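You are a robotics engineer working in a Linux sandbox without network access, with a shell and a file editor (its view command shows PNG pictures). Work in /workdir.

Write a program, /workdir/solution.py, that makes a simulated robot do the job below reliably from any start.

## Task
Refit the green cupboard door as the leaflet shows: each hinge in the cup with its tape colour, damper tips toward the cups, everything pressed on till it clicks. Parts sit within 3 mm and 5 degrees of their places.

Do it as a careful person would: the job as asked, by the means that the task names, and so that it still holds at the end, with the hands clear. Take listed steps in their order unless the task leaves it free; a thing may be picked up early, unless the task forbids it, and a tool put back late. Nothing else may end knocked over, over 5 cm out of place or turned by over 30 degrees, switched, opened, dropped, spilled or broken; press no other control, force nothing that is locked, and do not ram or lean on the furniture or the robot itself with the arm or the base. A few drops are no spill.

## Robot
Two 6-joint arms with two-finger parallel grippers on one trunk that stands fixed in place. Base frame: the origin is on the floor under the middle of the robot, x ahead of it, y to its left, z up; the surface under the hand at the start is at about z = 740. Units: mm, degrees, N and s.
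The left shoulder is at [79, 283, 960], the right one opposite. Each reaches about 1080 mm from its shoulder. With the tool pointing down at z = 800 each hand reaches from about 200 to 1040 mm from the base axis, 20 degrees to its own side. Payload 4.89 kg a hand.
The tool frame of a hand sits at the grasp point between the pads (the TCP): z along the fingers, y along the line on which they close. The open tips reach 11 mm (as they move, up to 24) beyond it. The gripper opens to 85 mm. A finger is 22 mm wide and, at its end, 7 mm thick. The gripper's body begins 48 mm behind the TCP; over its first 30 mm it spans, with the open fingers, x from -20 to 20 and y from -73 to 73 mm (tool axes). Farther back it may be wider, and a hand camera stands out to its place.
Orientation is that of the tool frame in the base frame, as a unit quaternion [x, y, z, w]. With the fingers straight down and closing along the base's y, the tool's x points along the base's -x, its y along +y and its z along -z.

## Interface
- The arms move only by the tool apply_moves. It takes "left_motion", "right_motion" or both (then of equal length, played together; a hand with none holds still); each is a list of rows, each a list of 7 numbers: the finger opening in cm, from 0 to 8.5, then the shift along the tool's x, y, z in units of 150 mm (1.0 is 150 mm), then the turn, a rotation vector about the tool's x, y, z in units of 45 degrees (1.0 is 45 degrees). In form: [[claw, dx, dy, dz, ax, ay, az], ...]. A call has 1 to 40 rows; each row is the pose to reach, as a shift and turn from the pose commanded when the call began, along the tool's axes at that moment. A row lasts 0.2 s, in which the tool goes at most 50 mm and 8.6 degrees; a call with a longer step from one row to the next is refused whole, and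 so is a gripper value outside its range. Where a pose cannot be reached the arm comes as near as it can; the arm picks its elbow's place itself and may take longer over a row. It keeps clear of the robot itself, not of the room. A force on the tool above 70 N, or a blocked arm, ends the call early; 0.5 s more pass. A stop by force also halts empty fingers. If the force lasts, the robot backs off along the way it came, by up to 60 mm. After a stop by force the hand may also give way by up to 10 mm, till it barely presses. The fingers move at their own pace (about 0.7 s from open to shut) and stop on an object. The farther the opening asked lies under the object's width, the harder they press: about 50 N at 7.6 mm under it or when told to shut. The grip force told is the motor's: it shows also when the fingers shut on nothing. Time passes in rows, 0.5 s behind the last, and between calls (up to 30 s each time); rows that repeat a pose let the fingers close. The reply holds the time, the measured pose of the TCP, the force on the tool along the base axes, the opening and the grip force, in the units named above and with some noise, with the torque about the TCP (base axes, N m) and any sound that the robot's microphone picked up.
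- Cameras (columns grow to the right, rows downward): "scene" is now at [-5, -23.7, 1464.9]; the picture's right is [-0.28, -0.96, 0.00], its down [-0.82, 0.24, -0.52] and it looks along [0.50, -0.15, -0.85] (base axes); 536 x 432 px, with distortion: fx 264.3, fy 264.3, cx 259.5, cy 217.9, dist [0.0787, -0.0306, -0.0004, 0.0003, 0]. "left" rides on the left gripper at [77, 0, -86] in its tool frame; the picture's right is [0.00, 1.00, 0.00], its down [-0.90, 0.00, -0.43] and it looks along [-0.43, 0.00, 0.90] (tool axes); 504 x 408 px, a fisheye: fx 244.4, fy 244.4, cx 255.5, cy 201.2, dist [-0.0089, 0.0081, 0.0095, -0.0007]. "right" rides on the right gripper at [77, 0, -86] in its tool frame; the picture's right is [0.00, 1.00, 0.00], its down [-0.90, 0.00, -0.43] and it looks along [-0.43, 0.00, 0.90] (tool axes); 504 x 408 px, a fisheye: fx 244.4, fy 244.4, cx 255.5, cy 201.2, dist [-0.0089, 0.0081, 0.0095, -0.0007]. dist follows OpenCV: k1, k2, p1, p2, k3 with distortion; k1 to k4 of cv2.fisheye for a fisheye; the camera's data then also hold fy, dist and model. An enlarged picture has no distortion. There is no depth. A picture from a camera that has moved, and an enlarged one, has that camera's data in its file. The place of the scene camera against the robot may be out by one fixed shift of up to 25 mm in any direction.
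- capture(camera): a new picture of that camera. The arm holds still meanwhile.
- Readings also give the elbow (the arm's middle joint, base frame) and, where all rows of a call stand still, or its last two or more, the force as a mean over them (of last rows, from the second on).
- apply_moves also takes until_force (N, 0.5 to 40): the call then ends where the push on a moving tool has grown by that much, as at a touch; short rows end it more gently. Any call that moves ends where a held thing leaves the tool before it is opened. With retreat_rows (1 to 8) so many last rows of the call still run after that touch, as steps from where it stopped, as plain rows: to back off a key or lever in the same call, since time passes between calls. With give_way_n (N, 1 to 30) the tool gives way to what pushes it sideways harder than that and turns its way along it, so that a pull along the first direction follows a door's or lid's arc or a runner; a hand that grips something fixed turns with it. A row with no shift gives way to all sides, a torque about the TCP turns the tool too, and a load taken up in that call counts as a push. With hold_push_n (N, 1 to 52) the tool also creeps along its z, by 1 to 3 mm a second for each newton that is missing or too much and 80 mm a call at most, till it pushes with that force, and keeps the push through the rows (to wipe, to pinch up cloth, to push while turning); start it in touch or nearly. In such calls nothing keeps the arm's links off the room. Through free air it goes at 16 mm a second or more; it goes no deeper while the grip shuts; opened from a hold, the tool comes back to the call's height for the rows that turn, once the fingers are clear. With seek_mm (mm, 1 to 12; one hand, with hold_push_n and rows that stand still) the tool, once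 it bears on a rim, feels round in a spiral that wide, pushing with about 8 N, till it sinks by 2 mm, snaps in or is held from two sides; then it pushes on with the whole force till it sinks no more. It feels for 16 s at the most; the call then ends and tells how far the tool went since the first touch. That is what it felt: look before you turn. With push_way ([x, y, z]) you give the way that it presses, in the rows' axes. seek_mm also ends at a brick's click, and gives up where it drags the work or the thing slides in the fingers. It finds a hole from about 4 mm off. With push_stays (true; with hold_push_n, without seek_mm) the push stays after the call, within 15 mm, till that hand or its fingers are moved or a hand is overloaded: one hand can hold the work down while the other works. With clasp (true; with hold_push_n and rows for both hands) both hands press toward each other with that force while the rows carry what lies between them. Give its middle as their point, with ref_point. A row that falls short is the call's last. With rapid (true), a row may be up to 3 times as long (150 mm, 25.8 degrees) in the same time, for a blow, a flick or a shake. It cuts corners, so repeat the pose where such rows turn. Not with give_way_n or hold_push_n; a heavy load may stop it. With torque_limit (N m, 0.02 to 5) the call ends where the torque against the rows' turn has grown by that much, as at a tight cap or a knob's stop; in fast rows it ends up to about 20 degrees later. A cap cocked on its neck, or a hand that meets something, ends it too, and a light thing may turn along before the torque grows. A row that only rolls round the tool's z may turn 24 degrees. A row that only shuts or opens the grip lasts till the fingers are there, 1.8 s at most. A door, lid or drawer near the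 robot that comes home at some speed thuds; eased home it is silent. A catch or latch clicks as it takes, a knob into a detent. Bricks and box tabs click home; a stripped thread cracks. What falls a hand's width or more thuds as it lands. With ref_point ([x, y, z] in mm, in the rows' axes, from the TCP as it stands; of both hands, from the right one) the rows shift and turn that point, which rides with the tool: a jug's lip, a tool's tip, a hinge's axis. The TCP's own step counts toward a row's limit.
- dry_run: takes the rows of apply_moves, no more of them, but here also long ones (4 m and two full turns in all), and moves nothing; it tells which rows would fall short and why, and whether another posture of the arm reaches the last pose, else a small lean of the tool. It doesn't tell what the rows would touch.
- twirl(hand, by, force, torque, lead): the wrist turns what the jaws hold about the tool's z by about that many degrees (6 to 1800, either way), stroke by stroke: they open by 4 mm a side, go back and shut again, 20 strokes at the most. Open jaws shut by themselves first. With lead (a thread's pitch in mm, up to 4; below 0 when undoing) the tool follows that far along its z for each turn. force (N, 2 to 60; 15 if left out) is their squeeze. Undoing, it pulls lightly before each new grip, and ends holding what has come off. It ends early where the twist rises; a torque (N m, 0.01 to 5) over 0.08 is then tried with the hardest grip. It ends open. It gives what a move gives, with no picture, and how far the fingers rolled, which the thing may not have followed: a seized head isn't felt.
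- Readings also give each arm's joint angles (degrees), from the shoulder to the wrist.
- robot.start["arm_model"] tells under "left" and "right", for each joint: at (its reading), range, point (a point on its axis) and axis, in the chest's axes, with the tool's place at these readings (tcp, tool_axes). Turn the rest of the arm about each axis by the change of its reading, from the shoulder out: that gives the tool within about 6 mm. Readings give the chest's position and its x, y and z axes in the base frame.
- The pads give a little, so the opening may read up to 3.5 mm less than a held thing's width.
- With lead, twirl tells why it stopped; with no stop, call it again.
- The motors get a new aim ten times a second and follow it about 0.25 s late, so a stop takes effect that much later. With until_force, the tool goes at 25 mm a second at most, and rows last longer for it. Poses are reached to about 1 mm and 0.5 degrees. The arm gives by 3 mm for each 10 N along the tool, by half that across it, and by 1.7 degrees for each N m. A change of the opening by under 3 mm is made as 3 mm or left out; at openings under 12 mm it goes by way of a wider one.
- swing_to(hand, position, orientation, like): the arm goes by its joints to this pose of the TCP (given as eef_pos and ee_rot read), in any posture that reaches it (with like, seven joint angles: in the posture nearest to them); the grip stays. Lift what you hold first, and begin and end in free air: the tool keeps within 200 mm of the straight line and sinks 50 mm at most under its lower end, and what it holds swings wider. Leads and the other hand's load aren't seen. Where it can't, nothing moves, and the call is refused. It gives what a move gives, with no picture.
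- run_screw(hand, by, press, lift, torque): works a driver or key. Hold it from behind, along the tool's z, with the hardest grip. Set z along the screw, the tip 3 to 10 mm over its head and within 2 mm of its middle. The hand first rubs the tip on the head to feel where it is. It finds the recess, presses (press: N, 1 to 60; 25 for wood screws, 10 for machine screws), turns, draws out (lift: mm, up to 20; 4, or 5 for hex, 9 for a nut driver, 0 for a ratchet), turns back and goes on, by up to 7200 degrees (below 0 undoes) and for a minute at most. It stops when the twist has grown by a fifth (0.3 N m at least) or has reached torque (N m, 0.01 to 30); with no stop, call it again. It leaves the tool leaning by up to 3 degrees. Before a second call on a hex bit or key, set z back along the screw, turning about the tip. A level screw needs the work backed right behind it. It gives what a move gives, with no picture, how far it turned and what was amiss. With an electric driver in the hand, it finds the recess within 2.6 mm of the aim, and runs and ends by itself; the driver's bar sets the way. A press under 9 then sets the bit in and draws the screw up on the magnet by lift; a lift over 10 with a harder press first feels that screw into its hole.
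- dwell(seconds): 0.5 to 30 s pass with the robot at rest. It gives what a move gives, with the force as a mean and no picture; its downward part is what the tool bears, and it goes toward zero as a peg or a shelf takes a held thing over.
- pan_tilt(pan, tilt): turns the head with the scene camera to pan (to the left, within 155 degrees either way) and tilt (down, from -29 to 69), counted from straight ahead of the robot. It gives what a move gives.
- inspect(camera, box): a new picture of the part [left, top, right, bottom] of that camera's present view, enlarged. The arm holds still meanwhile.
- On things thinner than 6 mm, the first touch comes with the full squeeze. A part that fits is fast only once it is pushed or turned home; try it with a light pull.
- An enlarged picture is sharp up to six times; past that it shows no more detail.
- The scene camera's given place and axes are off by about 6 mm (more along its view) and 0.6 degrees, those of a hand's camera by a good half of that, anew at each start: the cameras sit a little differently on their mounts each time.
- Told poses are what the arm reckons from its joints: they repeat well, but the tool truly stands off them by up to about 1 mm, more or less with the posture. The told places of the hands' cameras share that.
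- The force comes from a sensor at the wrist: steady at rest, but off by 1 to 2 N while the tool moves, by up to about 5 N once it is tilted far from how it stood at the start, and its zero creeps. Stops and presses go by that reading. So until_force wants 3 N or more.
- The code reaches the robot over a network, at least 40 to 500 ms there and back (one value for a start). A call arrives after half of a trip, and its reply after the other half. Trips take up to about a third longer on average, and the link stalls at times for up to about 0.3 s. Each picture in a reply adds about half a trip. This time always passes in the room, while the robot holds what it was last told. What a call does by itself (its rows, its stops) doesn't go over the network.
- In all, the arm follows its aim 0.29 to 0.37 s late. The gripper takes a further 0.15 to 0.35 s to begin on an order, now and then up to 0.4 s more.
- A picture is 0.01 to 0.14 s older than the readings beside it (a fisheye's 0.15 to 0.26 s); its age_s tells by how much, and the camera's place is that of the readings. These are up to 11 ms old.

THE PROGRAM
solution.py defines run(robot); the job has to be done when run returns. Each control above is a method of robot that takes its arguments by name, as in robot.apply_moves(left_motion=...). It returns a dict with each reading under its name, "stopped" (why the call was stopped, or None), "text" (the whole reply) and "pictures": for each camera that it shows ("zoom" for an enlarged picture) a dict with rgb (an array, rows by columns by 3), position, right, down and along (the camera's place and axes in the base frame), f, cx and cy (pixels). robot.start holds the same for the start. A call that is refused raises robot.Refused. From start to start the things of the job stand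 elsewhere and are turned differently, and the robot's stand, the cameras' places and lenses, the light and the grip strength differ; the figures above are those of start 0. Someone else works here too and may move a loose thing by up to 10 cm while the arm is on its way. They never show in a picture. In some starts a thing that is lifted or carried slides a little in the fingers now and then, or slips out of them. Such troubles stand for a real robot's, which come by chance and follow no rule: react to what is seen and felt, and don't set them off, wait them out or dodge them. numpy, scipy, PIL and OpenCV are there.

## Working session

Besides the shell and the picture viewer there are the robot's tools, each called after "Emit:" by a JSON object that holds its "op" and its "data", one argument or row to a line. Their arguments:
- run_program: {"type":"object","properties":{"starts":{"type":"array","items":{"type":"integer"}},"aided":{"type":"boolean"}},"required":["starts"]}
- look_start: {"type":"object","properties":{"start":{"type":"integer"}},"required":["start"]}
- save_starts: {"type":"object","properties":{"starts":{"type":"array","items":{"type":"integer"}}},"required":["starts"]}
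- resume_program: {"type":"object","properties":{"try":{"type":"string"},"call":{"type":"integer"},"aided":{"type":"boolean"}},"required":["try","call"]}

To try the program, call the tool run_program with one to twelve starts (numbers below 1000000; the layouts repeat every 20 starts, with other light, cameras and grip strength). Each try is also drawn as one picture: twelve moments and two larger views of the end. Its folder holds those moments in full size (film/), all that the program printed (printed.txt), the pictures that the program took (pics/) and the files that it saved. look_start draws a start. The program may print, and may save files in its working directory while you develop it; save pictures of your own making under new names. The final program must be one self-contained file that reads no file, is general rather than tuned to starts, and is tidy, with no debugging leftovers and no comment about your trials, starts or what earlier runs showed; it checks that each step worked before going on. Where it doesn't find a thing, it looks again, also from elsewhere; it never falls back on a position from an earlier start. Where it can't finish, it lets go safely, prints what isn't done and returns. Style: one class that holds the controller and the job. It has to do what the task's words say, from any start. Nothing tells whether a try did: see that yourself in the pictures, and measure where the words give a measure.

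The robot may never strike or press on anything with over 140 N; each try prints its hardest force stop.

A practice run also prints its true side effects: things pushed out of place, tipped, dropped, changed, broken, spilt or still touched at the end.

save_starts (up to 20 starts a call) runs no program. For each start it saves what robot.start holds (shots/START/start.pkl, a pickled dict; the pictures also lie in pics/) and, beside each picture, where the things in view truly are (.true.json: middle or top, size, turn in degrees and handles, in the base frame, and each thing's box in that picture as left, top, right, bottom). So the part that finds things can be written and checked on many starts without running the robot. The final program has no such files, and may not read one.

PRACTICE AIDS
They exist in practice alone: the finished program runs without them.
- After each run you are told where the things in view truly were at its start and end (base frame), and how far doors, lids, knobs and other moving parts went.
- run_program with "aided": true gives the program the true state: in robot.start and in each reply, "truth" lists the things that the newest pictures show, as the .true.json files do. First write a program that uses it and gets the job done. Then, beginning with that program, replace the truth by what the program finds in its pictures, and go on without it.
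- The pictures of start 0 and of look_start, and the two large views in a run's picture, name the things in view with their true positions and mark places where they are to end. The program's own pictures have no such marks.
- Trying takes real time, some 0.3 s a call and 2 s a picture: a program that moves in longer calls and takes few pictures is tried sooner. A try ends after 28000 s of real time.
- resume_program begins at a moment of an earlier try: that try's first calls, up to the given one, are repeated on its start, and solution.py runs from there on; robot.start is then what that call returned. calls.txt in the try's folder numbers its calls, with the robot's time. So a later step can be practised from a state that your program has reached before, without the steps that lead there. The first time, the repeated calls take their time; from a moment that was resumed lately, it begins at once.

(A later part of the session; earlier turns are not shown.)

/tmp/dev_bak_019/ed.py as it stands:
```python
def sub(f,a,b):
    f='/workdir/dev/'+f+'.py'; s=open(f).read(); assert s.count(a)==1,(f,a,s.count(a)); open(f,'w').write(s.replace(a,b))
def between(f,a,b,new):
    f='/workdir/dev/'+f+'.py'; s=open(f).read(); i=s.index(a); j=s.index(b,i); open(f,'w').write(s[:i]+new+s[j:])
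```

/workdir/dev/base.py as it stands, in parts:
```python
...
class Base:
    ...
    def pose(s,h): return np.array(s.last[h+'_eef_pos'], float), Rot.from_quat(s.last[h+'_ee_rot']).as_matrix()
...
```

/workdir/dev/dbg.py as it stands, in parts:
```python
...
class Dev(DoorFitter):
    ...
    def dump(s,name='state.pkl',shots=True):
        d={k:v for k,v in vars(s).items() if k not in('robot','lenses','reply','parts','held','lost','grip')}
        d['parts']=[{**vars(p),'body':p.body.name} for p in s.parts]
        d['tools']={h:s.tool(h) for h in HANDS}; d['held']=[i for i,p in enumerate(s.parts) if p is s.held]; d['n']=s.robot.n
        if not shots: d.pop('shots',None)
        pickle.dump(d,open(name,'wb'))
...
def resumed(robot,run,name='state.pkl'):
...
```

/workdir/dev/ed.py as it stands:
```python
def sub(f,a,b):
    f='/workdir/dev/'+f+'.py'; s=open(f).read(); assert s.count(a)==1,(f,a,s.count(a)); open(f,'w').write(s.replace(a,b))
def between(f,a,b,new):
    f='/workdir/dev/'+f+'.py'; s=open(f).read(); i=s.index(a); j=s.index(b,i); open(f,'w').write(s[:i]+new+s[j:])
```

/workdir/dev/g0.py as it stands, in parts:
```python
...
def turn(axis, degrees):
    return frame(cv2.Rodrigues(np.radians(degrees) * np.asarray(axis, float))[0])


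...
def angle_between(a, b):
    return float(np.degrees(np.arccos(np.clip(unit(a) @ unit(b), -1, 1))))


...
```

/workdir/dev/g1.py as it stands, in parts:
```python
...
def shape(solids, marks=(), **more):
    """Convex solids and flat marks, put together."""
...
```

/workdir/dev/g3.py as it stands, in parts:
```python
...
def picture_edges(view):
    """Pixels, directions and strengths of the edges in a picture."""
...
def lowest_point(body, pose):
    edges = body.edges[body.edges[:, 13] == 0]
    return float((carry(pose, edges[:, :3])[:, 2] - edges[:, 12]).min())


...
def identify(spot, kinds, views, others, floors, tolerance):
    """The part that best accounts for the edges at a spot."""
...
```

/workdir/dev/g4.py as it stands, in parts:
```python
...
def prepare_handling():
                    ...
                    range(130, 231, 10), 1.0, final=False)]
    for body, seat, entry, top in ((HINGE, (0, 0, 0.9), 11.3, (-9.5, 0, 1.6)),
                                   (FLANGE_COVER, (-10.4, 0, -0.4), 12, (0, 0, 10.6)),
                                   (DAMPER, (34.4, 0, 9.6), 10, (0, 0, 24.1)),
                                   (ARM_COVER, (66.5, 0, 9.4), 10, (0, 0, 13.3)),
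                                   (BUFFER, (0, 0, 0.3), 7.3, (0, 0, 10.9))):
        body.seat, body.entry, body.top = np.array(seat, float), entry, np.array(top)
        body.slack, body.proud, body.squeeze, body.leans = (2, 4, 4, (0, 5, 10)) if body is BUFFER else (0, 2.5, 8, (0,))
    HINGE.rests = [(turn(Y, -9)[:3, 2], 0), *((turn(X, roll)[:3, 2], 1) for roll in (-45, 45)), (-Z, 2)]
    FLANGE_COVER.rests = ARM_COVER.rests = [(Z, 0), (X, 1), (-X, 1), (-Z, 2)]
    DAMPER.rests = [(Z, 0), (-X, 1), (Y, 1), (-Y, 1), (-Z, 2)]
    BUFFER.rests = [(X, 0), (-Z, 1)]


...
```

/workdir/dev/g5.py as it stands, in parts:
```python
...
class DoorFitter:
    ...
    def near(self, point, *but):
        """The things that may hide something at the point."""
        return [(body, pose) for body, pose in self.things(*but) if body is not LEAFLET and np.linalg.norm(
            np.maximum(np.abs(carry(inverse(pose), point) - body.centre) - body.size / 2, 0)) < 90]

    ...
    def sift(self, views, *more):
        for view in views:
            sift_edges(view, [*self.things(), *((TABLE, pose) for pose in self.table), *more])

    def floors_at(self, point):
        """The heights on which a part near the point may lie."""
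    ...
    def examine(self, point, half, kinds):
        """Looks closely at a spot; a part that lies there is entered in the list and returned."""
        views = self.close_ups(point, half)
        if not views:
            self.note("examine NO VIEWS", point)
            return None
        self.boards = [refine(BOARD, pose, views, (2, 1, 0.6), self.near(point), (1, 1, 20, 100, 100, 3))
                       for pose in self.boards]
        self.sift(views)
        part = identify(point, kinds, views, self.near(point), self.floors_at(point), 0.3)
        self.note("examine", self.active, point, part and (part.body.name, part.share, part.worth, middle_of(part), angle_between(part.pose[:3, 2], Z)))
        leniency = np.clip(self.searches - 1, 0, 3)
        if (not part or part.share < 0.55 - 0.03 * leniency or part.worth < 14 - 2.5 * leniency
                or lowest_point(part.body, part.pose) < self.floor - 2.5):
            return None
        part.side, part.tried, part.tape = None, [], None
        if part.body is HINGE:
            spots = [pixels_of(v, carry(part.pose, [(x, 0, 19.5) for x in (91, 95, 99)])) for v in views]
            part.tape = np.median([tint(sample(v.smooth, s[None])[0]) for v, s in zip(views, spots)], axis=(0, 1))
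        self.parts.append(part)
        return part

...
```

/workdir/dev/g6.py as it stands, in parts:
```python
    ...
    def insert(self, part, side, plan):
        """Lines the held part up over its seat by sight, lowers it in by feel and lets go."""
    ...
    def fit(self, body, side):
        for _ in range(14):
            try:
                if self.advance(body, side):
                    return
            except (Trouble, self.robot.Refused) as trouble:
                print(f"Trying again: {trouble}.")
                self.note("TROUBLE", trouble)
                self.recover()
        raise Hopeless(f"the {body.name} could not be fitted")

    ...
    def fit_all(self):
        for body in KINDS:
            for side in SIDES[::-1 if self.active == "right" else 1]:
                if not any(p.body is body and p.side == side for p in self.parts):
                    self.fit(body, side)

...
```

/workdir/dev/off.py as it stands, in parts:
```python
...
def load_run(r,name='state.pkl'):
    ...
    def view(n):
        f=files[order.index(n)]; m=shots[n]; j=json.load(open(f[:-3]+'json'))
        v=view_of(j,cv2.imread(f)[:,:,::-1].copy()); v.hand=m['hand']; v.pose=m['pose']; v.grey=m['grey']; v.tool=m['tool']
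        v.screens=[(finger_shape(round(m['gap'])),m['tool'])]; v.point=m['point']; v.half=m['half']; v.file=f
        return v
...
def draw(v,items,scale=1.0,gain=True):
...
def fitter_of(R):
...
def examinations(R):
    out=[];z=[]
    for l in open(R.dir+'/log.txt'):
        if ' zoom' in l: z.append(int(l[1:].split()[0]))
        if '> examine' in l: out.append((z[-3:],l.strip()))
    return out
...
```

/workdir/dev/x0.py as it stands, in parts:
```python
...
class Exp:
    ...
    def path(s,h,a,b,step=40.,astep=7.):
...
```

```bash
cd /workdir && python3 - <<'EOF'
import sys; sys.path.insert(0,'/workdir/dev')
from ed import *
sub('g4',"HINGE.rests = [(turn(Y, -9)[:3, 2], 0), *((turn(X, roll)[:3, 2], 1) for roll in (-45, 45)), (-Z, 2)]",
"HINGE.rests = [(turn(Y, -9)[:3, 2], 0), *((turn(X, roll)[:3, 2], 1 + (abs(roll) > 90)) for roll in (-45, 45, -135, 135))]")
EOF
dev/b e6; grep '^  >' runs/020_start39/log.txt | cut -c1-170 | head -40
```

```text
built
  > examine right [762. -60. 757.] (hinge 0.55 73.28 [761.94 -59.75 757.22] 139.48) [18s]
  > STATE 9 [18s]
  > outline 0.54 [  6. 274. -21.] 0.00 [70s]
  > outline 0.54 [  58. -278.  -21.] -1.50 [71s]
  > outline 0.55 [228. 140. -31.] -1.00 [71s]
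  > outline 0.18 [ 240. -678.  -31.] 0.00 [71s]
  > outline 0.54 [-186.  410.  -31.] 0.00 [72s]
  > hint [ 757.18 -119.42  751.46] (hinge 0.54 65.85) [73s]
  > examine left [761.83 -59.82 757.11] (hinge 0.59 89.67 [761.56 -59.35 757.79] 139.50) [91s]
  > plan hinge 1 False up180 cost 10.88 l w18 open30 tilt 13/0 tip [36. -0. 15.] [92s]
  > confirm hinge 0.65 451.00 [ 0.18 -0.09 -0.1 ] 0.02 [104s]
  > examine right [ 550.26 -278.79  782.46] (hinge 0.57 77.28 [ 549.37 -278.21  787.19] 178.90) [159s]
  > STATE 82 [159s]
  > plan hinge 1 False up180 cost 8.70 r w18 open30 tilt 1/0 tip [31.  0. 15.] [159s]
  > confirm hinge 0.60 340.50 [ 0.08 -0.14 -0.17] 0.05 [169s]
  > examine right [ 549.58 -279.65  782.46] (hinge 0.56 73.67 [ 549.3  -279.63  786.98] 179.09) [208s]
  > STATE 105 [208s]
  > plan hinge 1 False up180 cost 8.70 r w18 open30 tilt 1/0 tip [31.  0. 15.] [209s]
  > confirm hinge 0.62 320.50 [ 0.09 -0.01 -0.09] 0.03 [220s]
  > examine right [ 550.36 -279.43  782.46] (hinge 0.57 77.91 [ 550.05 -279.27  786.96] 179.00) [257s]
  > STATE 128 [257s]
  > plan hinge 1 False up180 cost 8.70 r w18 open30 tilt 1/0 tip [31.  0. 15.] [258s]
  > confirm hinge 0.60 324.50 [ 0.14 -0.04 -0.13] 0.04 [268s]
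  > examine right [ 550.87 -279.31  782.46] (hinge 0.57 77.96 [ 550.46 -279.01  786.96] 178.51) [306s]
  > STATE 151 [306s]
  > plan hinge 1 False up180 cost 8.70 r w18 open30 tilt 1/0 tip [31.  0. 15.] [307s]
  > confirm hinge 0.62 325.50 [-0.12 -0.09 -0.06] 0.04 [317s]
  > examine right [ 550.21 -278.78  782.46] (hinge 0.56 75.34 [ 549.98 -279.23  787.05] 178.66) [356s]
  > STATE 174 [356s]
  > plan hinge 1 False up180 cost 8.70 r w18 open30 tilt 1/0 tip [31.  0. 15.] [356s]
  > confirm hinge 0.59 324.50 [ 0.03 -0.09 -0.14] 0.04 [367s]
  > examine right [ 550.05 -279.81  782.46] (hinge 0.57 77.41 [ 549.53 -279.59  787.07] 179.08) [404s]
  > STATE 197 [404s]
  > plan hinge 1 False up180 cost 8.70 r w18 open30 tilt 1/0 tip [31.  0. 15.] [405s]
  > confirm hinge 0.60 322.50 [ 0.25 -0.06 -0.17] 0.04 [416s]
  > examine right [ 549.87 -279.05  782.46] (hinge 0.56 72.73 [ 549.31 -278.97  787.15] 178.86) [454s]
  > STATE 220 [454s]
  > plan hinge 1 False up180 cost 8.70 r w18 open30 tilt 1/0 tip [31.  0. 15.] [455s]
  > confirm hinge 0.61 326.50 [ 0.1  -0.11 -0.16] 0.05 [466s]
  > examine right [ 550.67 -279.31  782.46] (hinge 0.54 64.75 [ 550.08 -279.27  786.97] 178.73) [503s]
```

```bash
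cd /workdir && dev/o <<'EOF'
R=load_run('020_start39')
e=fitter_of(R)
ex=examinations(R)
zs,l=ex[3]; print(zs,l)
views=[R.view(n) for n in zs]
for v in views: v.edges=picture_edges(v)
e.parts=[p for p in e.parts if not (p.body is HINGE and not p.side and angle_between(p.pose[:3,2],Z)>100)]
e.sift(views)
pt=views[0].point
p=identify(pt,[HINGE],views,e.near(pt),e.floors_at(pt),0.3)
print(p.share,p.worth)
ims=[draw(v,[(HINGE,p.pose)],1.0) for v in views]+[draw(v,[],1.0) for v in views]
print(ims[0].shape)
h=min(i.shape[0] for i in ims); w=min(i.shape[1] for i in ims)
cv2.imwrite('/tmp/a.png',np.vstack([np.hstack([i[:h,:w] for i in ims[:3]]),np.hstack([i[:h,:w] for i in ims[3:]])]))
EOF
```

```text
[99, 102, 105] > examine right [ 549.58 -279.65  782.46] (hinge 0.56 73.67 [ 549.3  -279.63  786.98] 179.09) [208s]
0.5588863906412037 73.67137854573572
(504, 504, 3)
```

View /tmp/a.png

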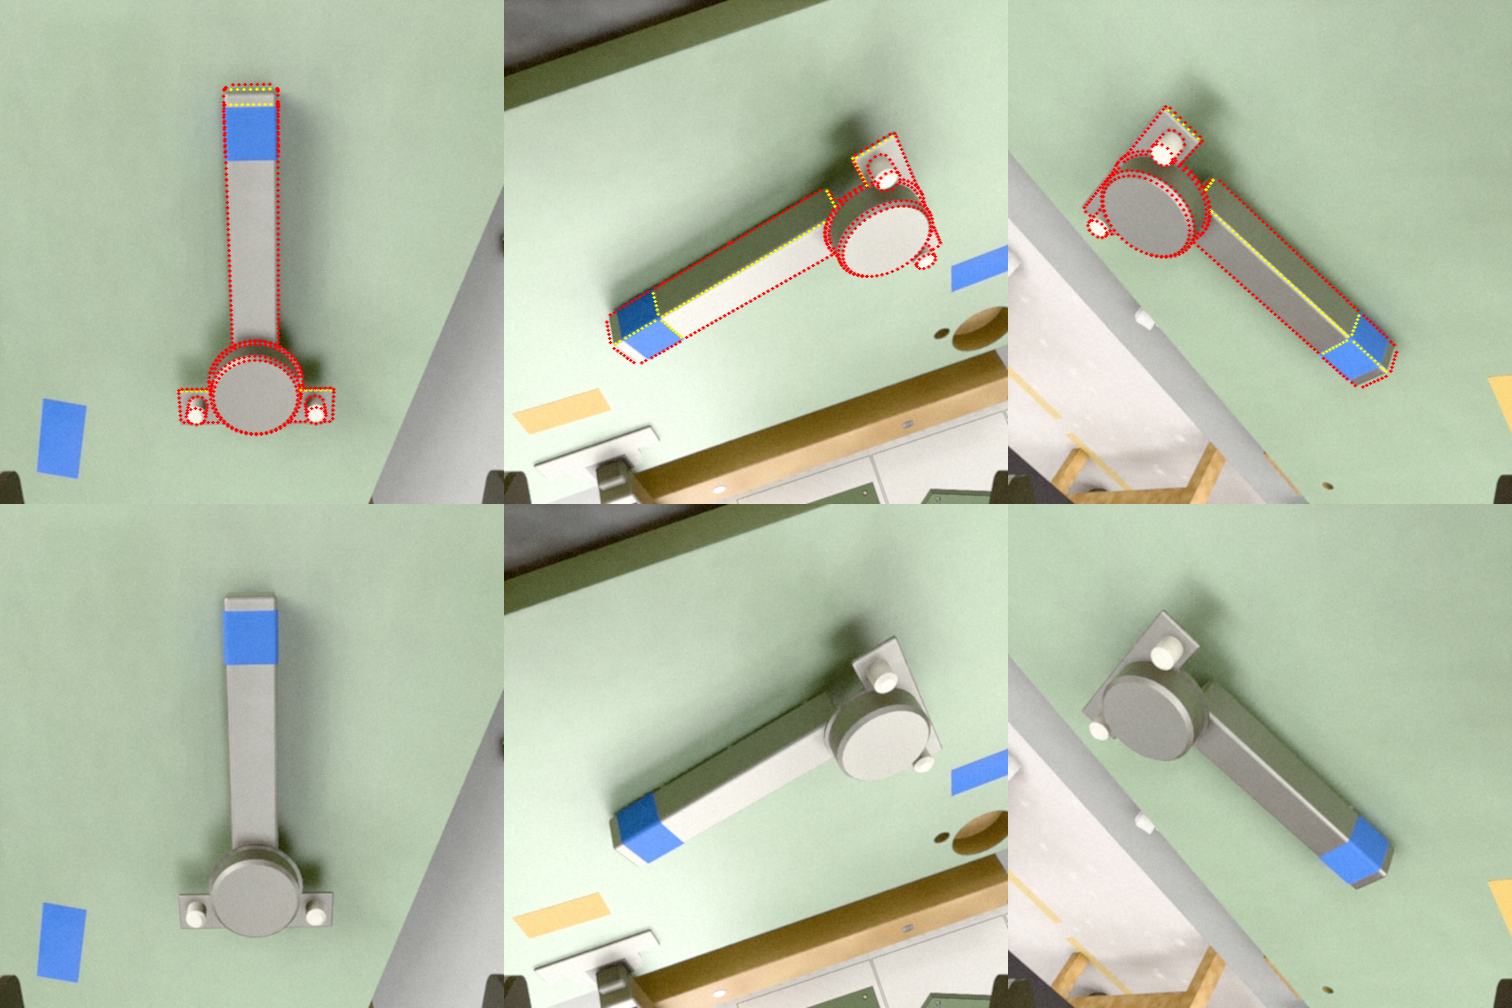

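```bash
cd /workdir && python3 - <<'EOF'
import sys; sys.path.insert(0,'/workdir/dev')
from ed import *
sub('g5',"""        if (not part or part.share < 0.55 - 0.03 * leniency or part.worth < 14 - 2.5 * leniency
                or lowest_point(part.body, part.pose) < self.floor - 2.5):""",
"""        if (not part or part.worth < (45 if part.share < 0.55 - 0.03 * leniency else 14 - 2.5 * leniency)
                or lowest_point(part.body, part.pose) < self.floor - 2.5):""")
EOF
dev/b e6
```

```text
built
```

Emit:
{"op": "resume_program", "data": {
  "try": "019_start39",
  "call": 261,
  "aided": true
}}

```text
start 39: the program ran to its end; ended at 892 s after 245 calls; force stops 0; side effects: none; picture: runs/021_start39/film.png
truly, at the start (base frame, mm): blue taped hinge middle [686.0, -19.0, 766.0], turned 72.0 degrees; yellow taped hinge middle [748.0, -581.0, 766.0], turned -18.0 degrees; flange cover middle [508.0, -33.0, 755.0], turned -147.0 degrees; flange cover middle [659.0, -641.0, 751.0], turned 85.0 degrees; hinge damper middle [522.0, 94.0, 752.0], turned 58.0 degrees; hinge damper middle [452.0, -497.0, 752.0], turned 83.0 degrees; arm cover middle [418.0, -51.0, 752.0], turned -86.0 degrees; arm cover middle [506.0, -640.0, 747.0], turned 31.0 degrees; door buffer middle [439.0, -309.0, 747.0], turned -64.0 degrees; door buffer middle [430.0, -538.0, 747.0], turned -151.0 degrees; green cupboard door middle [575.0, -280.0, 761.0], turned -90.0 degrees; fittings board middle [578.0, -7.0, 752.0], turned -90.0 degrees; fittings board middle [631.0, -557.0, 752.0], turned -91.0 degrees; leaflet middle [899.0, -141.0, 873.0], turned -91.0 degrees
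truly, at the end (base frame, mm): blue taped hinge middle [708.0, -175.0, 776.0], turned -90.0 degrees; yellow taped hinge middle [709.0, -385.0, 776.0], turned -90.0 degrees; flange cover middle [508.0, -33.0, 755.0], turned -147.0 degrees; flange cover middle [659.0, -641.0, 751.0], turned 85.0 degrees; hinge damper middle [522.0, 94.0, 752.0], turned 58.0 degrees; hinge damper middle [452.0, -497.0, 752.0], turned 83.0 degrees; arm cover middle [418.0, -51.0, 752.0], turned -86.0 degrees; arm cover middle [506.0, -640.0, 747.0], turned 31.0 degrees; door buffer middle [430.0, -538.0, 747.0], turned -151.0 degrees; leaflet middle [899.0, -141.0, 873.0], turned -91.0 degrees; green cupboard door middle [576.0, -280.0, 761.0], turned -90.0 degrees; fittings board middle [578.0, -7.0, 752.0], turned -90.0 degrees
Trying again: the fingers did not shut on the hinge.
Trying again: the fingers did not shut on the hinge.
Trying again: the fingers did not shut on the hinge.
Trying again: the fingers did not shut on the hinge.
Trying again: the fingers did not shut on the hinge.
Trying again: the hinge did not come up.
Trying again: the right hand did not get there (stopped in row 6 (right hand): the held thing left the tool; the commanded pose is now the measured one).
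Trying again: the right hand did not get there (stopped in row 7 (right hand): the held thing left the tool; the commanded pose is now the measured one).
```

```bash
cd /workdir && grep '^  >' runs/021_start39/log.txt | cut -c1-170 | head -70; grep -B8 -m2 'did not shut' runs/021_start39/log.txt | cut -c1-200
```

```text
  > examine right [762. -60. 757.] (hinge 0.53 65.59 [761.86 -59.63 757.32] 139.57) [17s]
  > STATE 9 [17s]
  > plan hinge 1 False up135 cost 12.45 r w18 open30 tilt 12/45 tip [36.  0.  9.] [23s]
  > confirm hinge 0.58 357.50 [-0.14 -0.13  0.02] 0.11 [35s]
  > TROUBLE the fingers did not shut on the hinge [48s]
  > examine right [761.72 -59.75 751.46] (hinge 0.53 65.06 [762.29 -59.42 757.3 ] 139.70) [68s]
  > STATE 28 [68s]
  > plan hinge 1 False up135 cost 12.45 r w18 open30 tilt 12/45 tip [36.  0.  9.] [74s]
  > confirm hinge 0.56 349.00 [0.09 0.02 0.02] 0.03 [88s]
  > TROUBLE the fingers did not shut on the hinge [100s]
  > examine right [762.38 -59.4  751.46] (hinge 0.55 74.61 [762.13 -59.66 757.54] 138.94) [120s]
  > STATE 48 [120s]
  > plan hinge 1 False up135 cost 12.48 r w18 open30 tilt 13/45 tip [36. -0.  9.] [125s]
  > confirm hinge 0.65 448.00 [ 0.17  0.08 -0.04] 0.08 [134s]
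  > TROUBLE the fingers did not shut on the hinge [146s]
  > examine right [762.3  -59.57 751.46] (hinge 0.54 69.79 [762.56 -59.39 757.21] 139.81) [166s]
  > STATE 67 [166s]
  > plan hinge 1 False up135 cost 12.44 r w18 open30 tilt 12/45 tip [36.  0.  9.] [173s]
  > confirm hinge 0.54 357.00 [ 0.16 -0.05  0.14] 0.05 [184s]
  > TROUBLE the fingers did not shut on the hinge [202s]
  > examine right [762.71 -59.44 751.46] (hinge 0.54 71.89 [763.03 -59.04 757.51] 139.90) [221s]
  > STATE 86 [221s]
  > plan hinge 1 False up135 cost 12.44 r w18 open30 tilt 12/45 tip [36. -0.  9.] [228s]
  > confirm hinge 0.64 448.00 [ 0.31 -0.02 -0.09] 0.02 [238s]
  > TROUBLE the fingers did not shut on the hinge [249s]
  > examine right [763.33 -59.06 751.46] (hinge 0.56 77.24 [763.81 -58.99 757.41] 139.72) [268s]
  > STATE 105 [268s]
  > plan hinge 1 False up135 cost 12.45 r w18 open30 tilt 12/45 tip [36.  0.  9.] [275s]
  > confirm hinge 0.55 351.00 [-0.13 -0.09 -0.03] 0.02 [285s]
  > examine right [ 550.61 -280.09  782.46] (hinge 0.55 70.87 [ 548.66 -283.27  788.54] 140.13) [341s]
  > STATE 128 [341s]
  > plan hinge 1 False up45 cost 3.93 r w16 open28 tilt 22/45 tip [33.  -2.5 11.4] [341s]
  > confirm hinge 0.61 427.00 [-0.1   0.08 -0.05] 0.03 [349s]
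  > examine right [ 549.85 -279.63  782.46] (hinge 0.64 103.44 [ 550.99 -273.18  782.  ] 9.46) [398s]
  > STATE 150 [398s]
  > plan hinge 1 True up0 cost 0.03 r w18 open30 tilt 9/0 tip [26.  0.  8.] [398s]
  > confirm hinge 0.58 378.50 [-0.   -0.27  0.02] 0.06 [405s]
  > TROUBLE the hinge did not come up [416s]
  > examine right [ 551.24 -273.37  782.46] (hinge 0.63 99.51 [ 550.11 -273.33  781.9 ] 9.40) [437s]
  > STATE 169 [437s]
  > plan hinge 1 True up0 cost 0.03 r w18 open30 tilt 9/0 tip [26.  0.  6.] [437s]
  > confirm hinge 0.59 378.50 [-0.08 -0.13 -0.01] 0.04 [443s]
  > TROUBLE the right hand did not get there (stopped in row 6 (right hand): the held thing left the tool; the commanded pose is now the measured one) [457s]
  > examine right [ 615.38 -233.1   782.46] (hinge 0.64 100.12 [ 594.02 -247.41  782.14] 9.26) [477s]
  > STATE 189 [477s]
  > plan hinge 1 True up0 cost 0.03 r w18 open30 tilt 9/0 tip [26.  0.  8.] [477s]
  > confirm hinge 0.62 378.50 [-0.01 -0.24  0.  ] 0.04 [484s]
  > TROUBLE the right hand did not get there (stopped in row 7 (right hand): the held thing left the tool; the commanded pose is now the measured one) [497s]
  > examine right [ 656.63 -207.07  782.46] (hinge 0.64 95.96 [ 621.67 -230.14  782.15] 9.42) [517s]
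  > STATE 209 [517s]
  > plan hinge 1 True up0 cost 0.03 r w18 open30 tilt 9/0 tip [26.  0.  6.] [517s]
  > confirm hinge 0.65 378.50 [-0.09  0.1  -0.01] 0.02 [523s]
  > held 0.67 [ 0.69  0.05  1.36  0.01  0.67 -0.05] [541s]
  > door 0.84 [0.81 0.15 0.04] 0.07 [543s]
  > over [-0.63  0.5  13.2 ] [549s]
  > touch [-0.43 -0.15  3.2 ] 1 [555s]
  > door 0.85 [ 1.13 -0.   -0.  ] 0.02 [562s]
  > door 0.83 [1.15 0.01 0.01] 0.01 [562s]
  > offset 0.67 [ 0.17  0.02 -0.63] [ 0.09  0.46 -0.16] [563s]
  > tips touch [-0.04 -0.12  0.7 ] 0.70 [571s]
  > tips push 25 0.10 1 [576s]
  > tips push 51 -0.90 2 [580s]
  > door 0.90 [ 0.84 -0.25  0.  ] -0.01 [603s]
  > door 0.80 [1.08 0.22 0.01] -0.00 [603s]
  > door 0.75 [0.98 0.28 0.  ] 0.01 [603s]
  > offset 0.60 [-0.49 -0.    0.24] [ 0.4   0.13 -0.06] [604s]
  > plan hinge 1 False up135 cost 12.45 r w18 open30 tilt 12/45 tip [36.  0.  9.] [23s]
#11 t462 apply r rows27 w30  [756.  -72.7 816.6] F [-0.1 -0.4  0. ] gap 30.4 0.0  
#12 zoom [761.86 -59.63 757.32] 80
  > confirm hinge 0.58 357.50 [-0.14 -0.13  0.02] 0.11 [35s]
#14 t465 apply r rows9 w30 {'until_force': 5} [762.5 -70.4 784.7] F [ 0.   0.  -0.1] gap 30.4 0.0  
#15 t467 apply r rows5 w30 {'until_force': 4} [764.1 -69.6 779.5] F [ 0.  -0.8  0.2] gap 30.4 0.0  
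#16 t469 apply r rows6 w10  [764.6 -69.6 782.6] F [ 0.6 -1.5  6.2] gap 10.8 2.0  
#17 t472 apply r rows6 w30  [764.5 -69.6 782.8] F [-0.1 -0.6 -0.4] gap 30.4 0.0  
  > TROUBLE the fingers did not shut on the hinge [48s]
--
#30 t500 apply r rows23 w30  [751.5 -73.6 830.6] F [-0.5 -0.3  0.5] gap 29.4 0.0  
#31 t502 apply r rows9 w30  [756.9 -72.6 816.6] F [ 0.2  0.1 -0.5] gap 29.4 0.0  
#32 zoom [762.29 -59.42 757.3 ] 80
  > confirm hinge 0.56 349.00 [0.09 0.02 0.02] 0.03 [88s]
#34 t505 apply r rows9 w30 {'until_force': 5} [762.4 -69.7 784.8] F [-0.5  0.2  0.2] gap 29.4 0.0  
#35 t507 apply r rows6 w30 {'until_force': 4} [764.2 -69.7 778.5] F [-0.1 -0.1 -0.5] gap 29.4 0.1  
#36 t509 apply r rows6 w10  [764.8 -69.6 782.7] F [-1.3 -0.6  7.7] gap 9.9 1.1  
#37 t512 apply r rows6 w30  [764.8 -69.6 783. ] F [-0.3 -0.6  0. ] gap 30.7 0.1  
  > TROUBLE the fingers did not shut on the hinge [100s]
```

View /workdir/runs/021_start39/film.png

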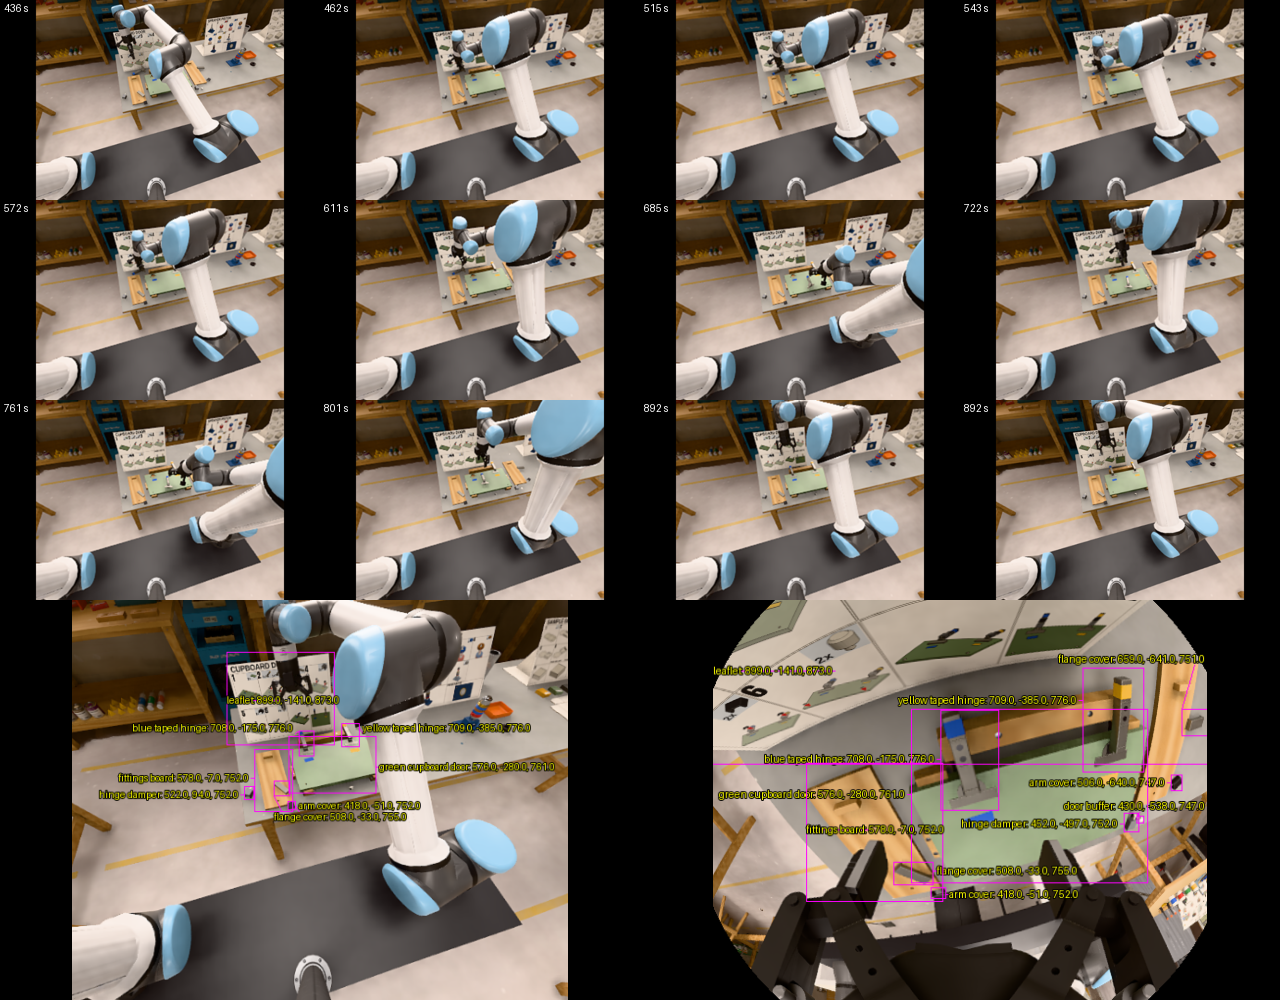

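```bash
cd /workdir && awk '/STATE 150/,/held 0.67/' runs/021_start39/log.txt | grep -v zoom | cut -c1-230 | grep -v 'w85' | head -50; awk '/STATE 105/,/STATE 128/' runs/021_start39/log.txt | grep -v zoom | cut -c1-200 | grep -v w85 | head -14
```

```text
  > STATE 150 [398s]
  > plan hinge 1 True up0 cost 0.03 r w18 open30 tilt 9/0 tip [26.  0.  8.] [398s]
#152 t739 apply r rows21 w30  [ 542.2 -272.2  851.2] F [ 1.7  1.3 -1.4] gap 30.7 0.0  
  > confirm hinge 0.58 378.50 [-0.   -0.27  0.02] 0.06 [405s]
#155 t742 apply r rows9 w30 {'until_force': 5} [ 537.6 -271.2  818.8] F [ 1.   1.3 -1.4] gap 30.7 0.1  
#156 t743 apply r rows5 w30 {'until_force': 4} [ 536.1 -270.8  813.6] F [ 1.6  1.9 -1.3] gap 30.7 0.1  
#157 t746 apply r rows6 w10  [ 536.1 -270.8  813.6] F [ 1.6  2.2 -1.2] gap 18.0 55.5  
#158 t748 apply r rows3 w10  [ 536.3 -270.9  826. ] F [1.4 1.  3.4] gap 9.6 0.3  
  > TROUBLE the hinge did not come up [416s]
#159 t748 apply r rows9 w10  [ 536.1 -270.9  840.5] F [ 1.7  1.  -1.6] gap 9.6 0.0 stopped in row 3 (right hand): the held thing left the tool; the commanded pose is now the measured one 
#160 t750 apply r rows7 w10  [ 536.5 -270.9  866. ] F [ 1.4  1.4 -1.7] gap 9.6 0.0  
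  > examine right [ 551.24 -273.37  782.46] (hinge 0.63 99.51 [ 550.11 -273.33  781.9 ] 9.40) [437s]
  > STATE 169 [437s]
  > plan hinge 1 True up0 cost 0.03 r w18 open30 tilt 9/0 tip [26.  0.  6.] [437s]
#171 t772 apply r rows21 w30  [ 541.2 -272.5  848.6] F [ 2.   1.  -1.1] gap 30.1 0.0  
  > confirm hinge 0.59 378.50 [-0.08 -0.13 -0.01] 0.04 [443s]
#174 t775 apply r rows9 w30 {'until_force': 5} [ 535.8 -270.9  817.3] F [ 1.3  1.9 -0.7] gap 30.1 0.1  
#175 t777 apply r rows6 w30 {'until_force': 4} [ 534.7 -271.6  811.6] F [ 1.7  1.6 -0.4] gap 30.1 0.0  
#176 t779 apply r rows6 w10  [ 534.8 -271.6  811.7] F [ 1.8  1.4 -0.3] gap 18.0 52.8  
#177 t781 apply r rows4 w10  [ 535.5 -271.2  821.8] F [ 1.1  2.2 -1.4] gap 18.0 26.6  
#179 t783 apply r rows18 w10  [ 598.  -231.9  822.9] F [ 0.7  1.3 -1.1] gap 9.9 0.1 stopped in row 6 (right hand): the held thing left the tool; the commanded pose is now the measured one 
  > TROUBLE the right hand did not get there (stopped in row 6 (right hand): the held thing left the tool; the commanded pose is now the measured one) [457s]
#180 t785 apply r rows9 w10  [ 598.  -231.8  862.7] F [ 1.7  1.4 -1.9] gap 9.9 0.1  
  > examine right [ 615.38 -233.1   782.46] (hinge 0.64 100.12 [ 594.02 -247.41  782.14] 9.26) [477s]
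  > STATE 189 [477s]
  > plan hinge 1 True up0 cost 0.03 r w18 open30 tilt 9/0 tip [26.  0.  8.] [477s]
#191 t806 apply r rows20 w30  [ 585.2 -247.2  850.6] F [ 0.7  0.7 -0.9] gap 30.7 0.0  
  > confirm hinge 0.62 378.50 [-0.01 -0.24  0.  ] 0.04 [484s]
#194 t809 apply r rows9 w30 {'until_force': 5} [ 580.2 -247.   819.5] F [ 1.4  2.8 -0.8] gap 30.7 0.1  
#195 t811 apply r rows6 w30 {'until_force': 4} [ 578.8 -247.9  813.5] F [ 1.8  2.3 -1.4] gap 30.7 0.1  
#196 t813 apply r rows6 w10  [ 578.8 -247.9  813.6] F [ 2.   1.8 -0.7] gap 18.0 57.2  
#197 t814 apply r rows4 w10  [ 578.7 -247.9  823.9] F [ 1.6  1.4 -2.6] gap 18.0 56.7  
#199 t816 apply r rows15 w10  [ 638.9 -207.5  824.5] F [ 0.1  0.8 -1. ] gap 9.6 0.1 stopped in row 7 (right hand): the held thing left the tool; the commanded pose is now the measured one 
  > TROUBLE the right hand did not get there (stopped in row 7 (right hand): the held thing left the tool; the commanded pose is now the measured one) [497s]
#200 t819 apply r rows9 w10  [ 638.9 -207.5  864.4] F [ 1.   1.9 -1.1] gap 9.6 0.1  
  > examine right [ 656.63 -207.07  782.46] (hinge 0.64 95.96 [ 621.67 -230.14  782.15] 9.42) [517s]
  > STATE 209 [517s]
  > plan hinge 1 True up0 cost 0.03 r w18 open30 tilt 9/0 tip [26.  0.  6.] [517s]
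#211 t840 apply r rows20 w30  [ 612.2 -230.7  849.5] F [ 1.7  1.6 -1.2] gap 30.7 0.0  
  > confirm hinge 0.65 378.50 [-0.09  0.1  -0.01] 0.02 [523s]
#214 t843 apply r rows9 w30 {'until_force': 5} [ 607.5 -230.2  817.6] F [ 1.4  1.3 -0.5] gap 30.7 0.1  
#215 t845 apply r rows6 w30 {'until_force': 4} [ 606.7 -230.1  811.5] F [ 1.1  0.8 -0.5] gap 30.7 0.1  
#216 t847 apply r rows6 w10  [ 605.3 -230.5  811.8] F [ 2.2  0.4 -1.1] gap 18.0 51.2  
#217 t848 apply r rows3 w10  [ 605.  -230.6  821.2] F [ 1.8  1.8 -2.7] gap 18.0 51.9  
#219 t852 apply r rows12 w10  [ 689.6 -175.6  822.4] F [ 0.3  0.9 -1.2] gap 18.0 51.6  
  > held 0.67 [ 0.69  0.05  1.36  0.01  0.67 -0.05] [541s]
  > STATE 105 [268s]
  > plan hinge 1 False up135 cost 12.45 r w18 open30 tilt 12/45 tip [36.  0.  9.] [275s]
#107 t649 apply r rows8 w30  [758.1 -71.1 817.2] F [0.6 0.3 0.7] gap 29.4 0.1  
  > confirm hinge 0.55 351.00 [-0.13 -0.09 -0.03] 0.02 [285s]
#110 t652 apply r rows9 w30 {'until_force': 5} [764.4 -69.7 784.8] F [ 1.   0.2 -0.3] gap 29.4 0.0  
#111 t654 apply r rows5 w30 {'until_force': 4} [765.7 -69.2 778.7] F [ 0.8  0.6 -0.7] gap 29.4 0.1  
#112 t656 apply r rows6 w10  [765.7 -69.1 779.5] F [0.7 0.  1. ] gap 18.0 50.6  
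#113 t657 apply r rows3 w10  [765.7 -69.  788.9] F [ 0.3  0.2 -0.6] gap 17.7 50.6  
#115 t664 apply r rows26 w10  [ 624.9 -193.2  824. ] F [-1.6  0.4  0.1] gap 17.7 50.5  
#116 t668 apply r rows19 w10  [ 540.8 -266.9  822.8] F [-2.2  1.5  0.5] gap 17.7 50.0  
#117 t670 apply r rows34 w10 {'until_force': 4} [ 540.8 -267.2  813.1] F [-1.6  1.2  0.9] gap 9.9 0.1 stopped in row 8 (right hand): TOUCH 
#118 t673 apply r rows6 w26  [ 540.8 -267.3  813.1] F [-2.   1.5  0.8] gap 26.0 0.0  
#119 t675 apply r rows9 w26  [ 540.7 -239.8  839.3] F [-2.6  1.   1.5] gap 26.0 0.2  
  > examine right [ 550.61 -280.09  782.46] (hinge 0.55 70.87 [ 548.66 -283.27  788.54] 140.13) [341s]
```

```bash
cd /workdir && sed -i 's/for _ in range(14):/for _ in range(20):/' dev/g6.py && cat > dev/e6.py <<'EOF'
def run(robot):
    e=resumed(robot,'019_start32','state625.pkl')
    try:
        print([(p.body.name,p.side) for p in e.parts if p.body is BUFFER])
        e.fit_all()
    except Exception: print(traceback.format_exc()[-600:])
    e.dump()
EOF
dev/b e6; awk '/STATE 625/,0' runs/019_start32/log.txt | grep '^  >' | cut -c1-150 | head -12; awk '/STATE 625/{exit} {print}' runs/019_start32/log.txt | grep '^  >' | tail -8 | cut -c1-200
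```

```text
built
  > STATE 625 [1658s]
  > outline 0.56 [ 46. 274. -21.] 0.00 [1719s]
  > outline 0.57 [  70. -310.  -21.] 0.00 [1719s]
  > outline 0.59 [ 284. -128.  -31.] 5.00 [1720s]
  > outline 0.17 [ 236. -678.  -31.] -1.00 [1720s]
  > outline 0.55 [-186.  410.  -31.] 0.00 [1721s]
  > hint [ 642.77 -343.96  750.86] (buffer 0.39 0.43) [1722s]
  > hint [822.77 -27.96 750.86] None [1722s]
  > hint [ 838.77 -635.96  750.86] None [1722s]
  > hint [ 670.77 -523.96  750.86] None [1722s]
  > hint [ 646.77 -159.96  750.86] None [1722s]
  > hint [ 646.77 -195.96  750.86] None [1722s]
  > hint [ 563.04 -200.8   750.86] None [1586s]
  > hint [ 555.04 -164.8   750.86] None [1586s]
  > hint [499.04 -92.8  750.86] None [1586s]
  > hint [555.04 -92.8  750.86] None [1586s]
  > examine right [ 563.04 -200.8   750.86] None [1607s]
  > examine right [ 555.04 -164.8   750.86] None [1624s]
  > examine right [499.04 -92.8  750.86] None [1641s]
  > examine right [555.04 -92.8  750.86] None [1658s]
```

Emit:
{"op": "resume_program", "data": {
  "try": "019_start32",
  "call": 625,
  "aided": true
}}

```text
start 32: the program ran to its end; ended at 1693 s after 321 calls; force stops 0; side effects: none; picture: runs/022_start32/film.png
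truly, at the start (base frame, mm): blue taped hinge middle [589.0, 20.0, 759.0], turned -18.0 degrees; yellow taped hinge middle [609.0, -674.0, 755.0], turned 41.0 degrees; flange cover middle [732.0, 79.0, 745.0], turned -179.0 degrees; flange cover middle [365.0, -603.0, 745.0], turned 115.0 degrees; hinge damper middle [383.0, 70.0, 752.0], turned -13.0 degrees; hinge damper middle [702.0, -468.0, 752.0], turned -167.0 degrees; arm cover middle [380.0, -78.0, 747.0], turned -27.0 degrees; arm cover middle [439.0, -556.0, 753.0], turned 90.0 degrees; door buffer middle [388.0, -134.0, 747.0], turned 50.0 degrees; door buffer middle [430.0, -677.0, 747.0], turned 103.0 degrees; green cupboard door middle [525.0, -280.0, 761.0], turned -90.0 degrees; fittings board middle [573.0, -7.0, 752.0], turned -91.0 degrees; fittings board middle [597.0, -590.0, 752.0], turned -90.0 degrees; leaflet middle [904.0, -399.0, 873.0], turned -85.0 degrees
truly, at the end (base frame, mm): blue taped hinge middle [658.0, -174.0, 776.0], turned -90.0 degrees; yellow taped hinge middle [659.0, -384.0, 776.0], turned -90.0 degrees; flange cover middle [603.0, -174.0, 777.0], turned 90.0 degrees; flange cover middle [603.0, -384.0, 777.0], turned 90.0 degrees; hinge damper middle [641.0, -174.0, 793.0], turned -90.0 degrees; hinge damper middle [642.0, -384.0, 793.0], turned -90.0 degrees; arm cover middle [679.0, -174.0, 788.0], turned 90.0 degrees; arm cover middle [679.0, -384.0, 788.0], turned 90.0 degrees; door buffer middle [641.0, -347.0, 747.0], turned 12.0 degrees; door buffer middle [438.0, -429.0, 773.0], turned -121.0 degrees; fittings board middle [597.0, -590.0, 752.0], turned -90.0 degrees; leaflet middle [904.0, -399.0, 873.0], turned -85.0 degrees; green cupboard door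 middle [526.0, -279.0, 761.0], turned -90.0 degrees; leaflet middle [859.0, -960.0, 873.0], turned -90.0 degrees
[('buffer', -1)]
line 1948, in run
    e.fit_all()
    ~~~~~~~~~^^
  File "solution.py", line 1861, in fit_all
    self.fit(body, side)
    ~~~~~~~~^^^^^^^^^^^^
  File "solution.py", line 1839, in fit
    if self.advance(body, side):
       ~~~~~~~~~~~~^^^^^^^^^^^^
  File "solution.py", line 1912, in advance
    return super().advance(body,side)
           ~~~~~~~~~~~~~~~^^^^^^^^^^^
  File "solution.py", line 1818, in advance
    part = self.choose(body, side)
  File "solution.py", line 1797, in choose
    raise Hopeless(f"the {body.name} is not to be found")
<run_path>.Hopeless: the buffer is not to be found
```

```bash
cd /workdir && grep '^  >' runs/022_start32/log.txt | grep -v 'None\|outline' | cut -c1-170 | head -30; grep -c 'examine' runs/022_start32/log.txt;  grep 'examine' runs/022_start32/log.txt | cut -c1-150| head -20
```

```text
  > STATE 0 [2s]
  > hint [ 642.77 -343.96  750.86] (buffer 0.44 2.98) [87s]
  > hint [ 642.77 -343.96  750.86] (buffer 0.44 3.04) [705s]
16
  > examine right [ 642.77 -343.96  750.86] None [133s]
  > examine left [822.77 -27.96 750.86] None [180s]
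  > examine right [ 838.77 -643.96  750.86] None [214s]
  > examine right [ 670.77 -523.96  750.86] None [234s]
  > examine right [ 642.77 -347.96  750.86] None [343s]
  > examine right [ 834.77 -635.96  750.86] None [364s]
  > examine left [822.77 -31.96 750.86] None [398s]
  > examine right [ 670.77 -523.96  750.86] None [433s]
  > examine right [ 642.77 -351.96  750.86] None [552s]
  > examine left [822.77 -31.96 750.86] None [588s]
  > examine right [ 838.77 -635.96  750.86] None [618s]
  > examine right [ 670.77 -523.96  750.86] None [638s]
  > examine left [822.77 -31.96 750.86] None [729s]
  > examine right [ 842.77 -635.96  750.86] None [760s]
  > examine right [ 642.77 -343.96  750.86] None [787s]
  > examine right [ 670.77 -523.96  750.86] None [807s]
```

```bash
cd /workdir && dev/o <<'EOF'
R=load_run('022_start32')
e=fitter_of(R)
ex=examinations(R)
ims=[]
for k in (0,4):
    zs,l=ex[k]; print(zs,l)
    views=[R.view(n) for n in zs]
    ims.append(np.hstack([cv2.resize(draw(v,[],1.0),(460,460)) for v in views]))
cv2.imwrite('/tmp/a.png',np.vstack(ims))
EOF
```

```text
[43, 47, 50] > examine right [ 642.77 -343.96  750.86] None [133s]
[125, 128, 132] > examine right [ 642.77 -347.96  750.86] None [343s]
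```

View /tmp/a.png

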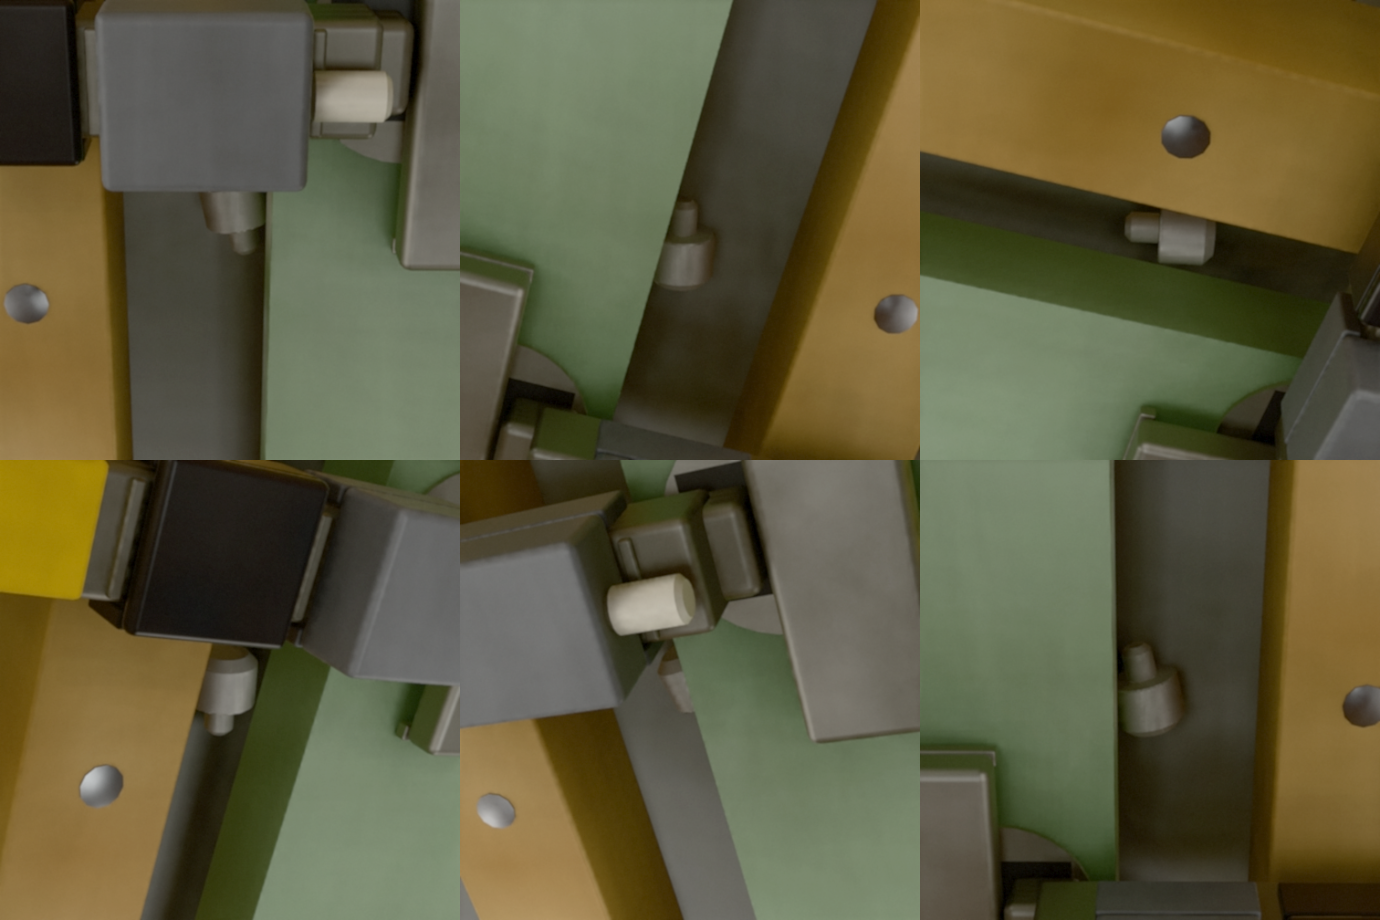

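```bash
cd /workdir && dev/b && rm -rf /tmp/dev_bak_023 && cp -r dev /tmp/dev_bak_023 && cat dev/sum && df -h /workdir | tail -1 && du -sh runs
```

```text
built
#!/usr/bin/env python3
# short summary of runs: dev/sum 018
import sys,glob,re
for d in sorted(glob.glob(f'/workdir/runs/{sys.argv[1]}*'),key=lambda d:int(d.split('start')[1])):
    try: L=open(d+'/log.txt').read().split('\n')
    except OSError: continue
    N=[l[4:] for l in L if l.startswith('  >')]
    print(d.split('/')[-1],'dry',sum(' dry ' in l for l in L),'seek',sum(n.startswith('seek') for n in N),'searches',sum(n.startswith('outline') for n in N)//5,
          'staged',[n.split(' False')[0][5:] for n in N if n.startswith('plan') and 'False' in n],'aside',[n.split(' cost')[0][6:] for n in N if n.startswith('aside')],
          'maxcost',max([float(m) for n in N if n.startswith(('plan','aside')) for m in re.findall(r'cost ([\d.]+)',n)] or [0]))
    for n in N:
        if 'TROUBLE' in n or 'NO VIEWS' in n: print('     ',n[:110])
    for l in L:
        if 'passed its limit' in l or 'thud' in l or 'blocked' in l or 'out of reach' in l: print('     ',l[:200])
/dev/vda        252G  3.7G   78G   5% /
2.3G	runs
```

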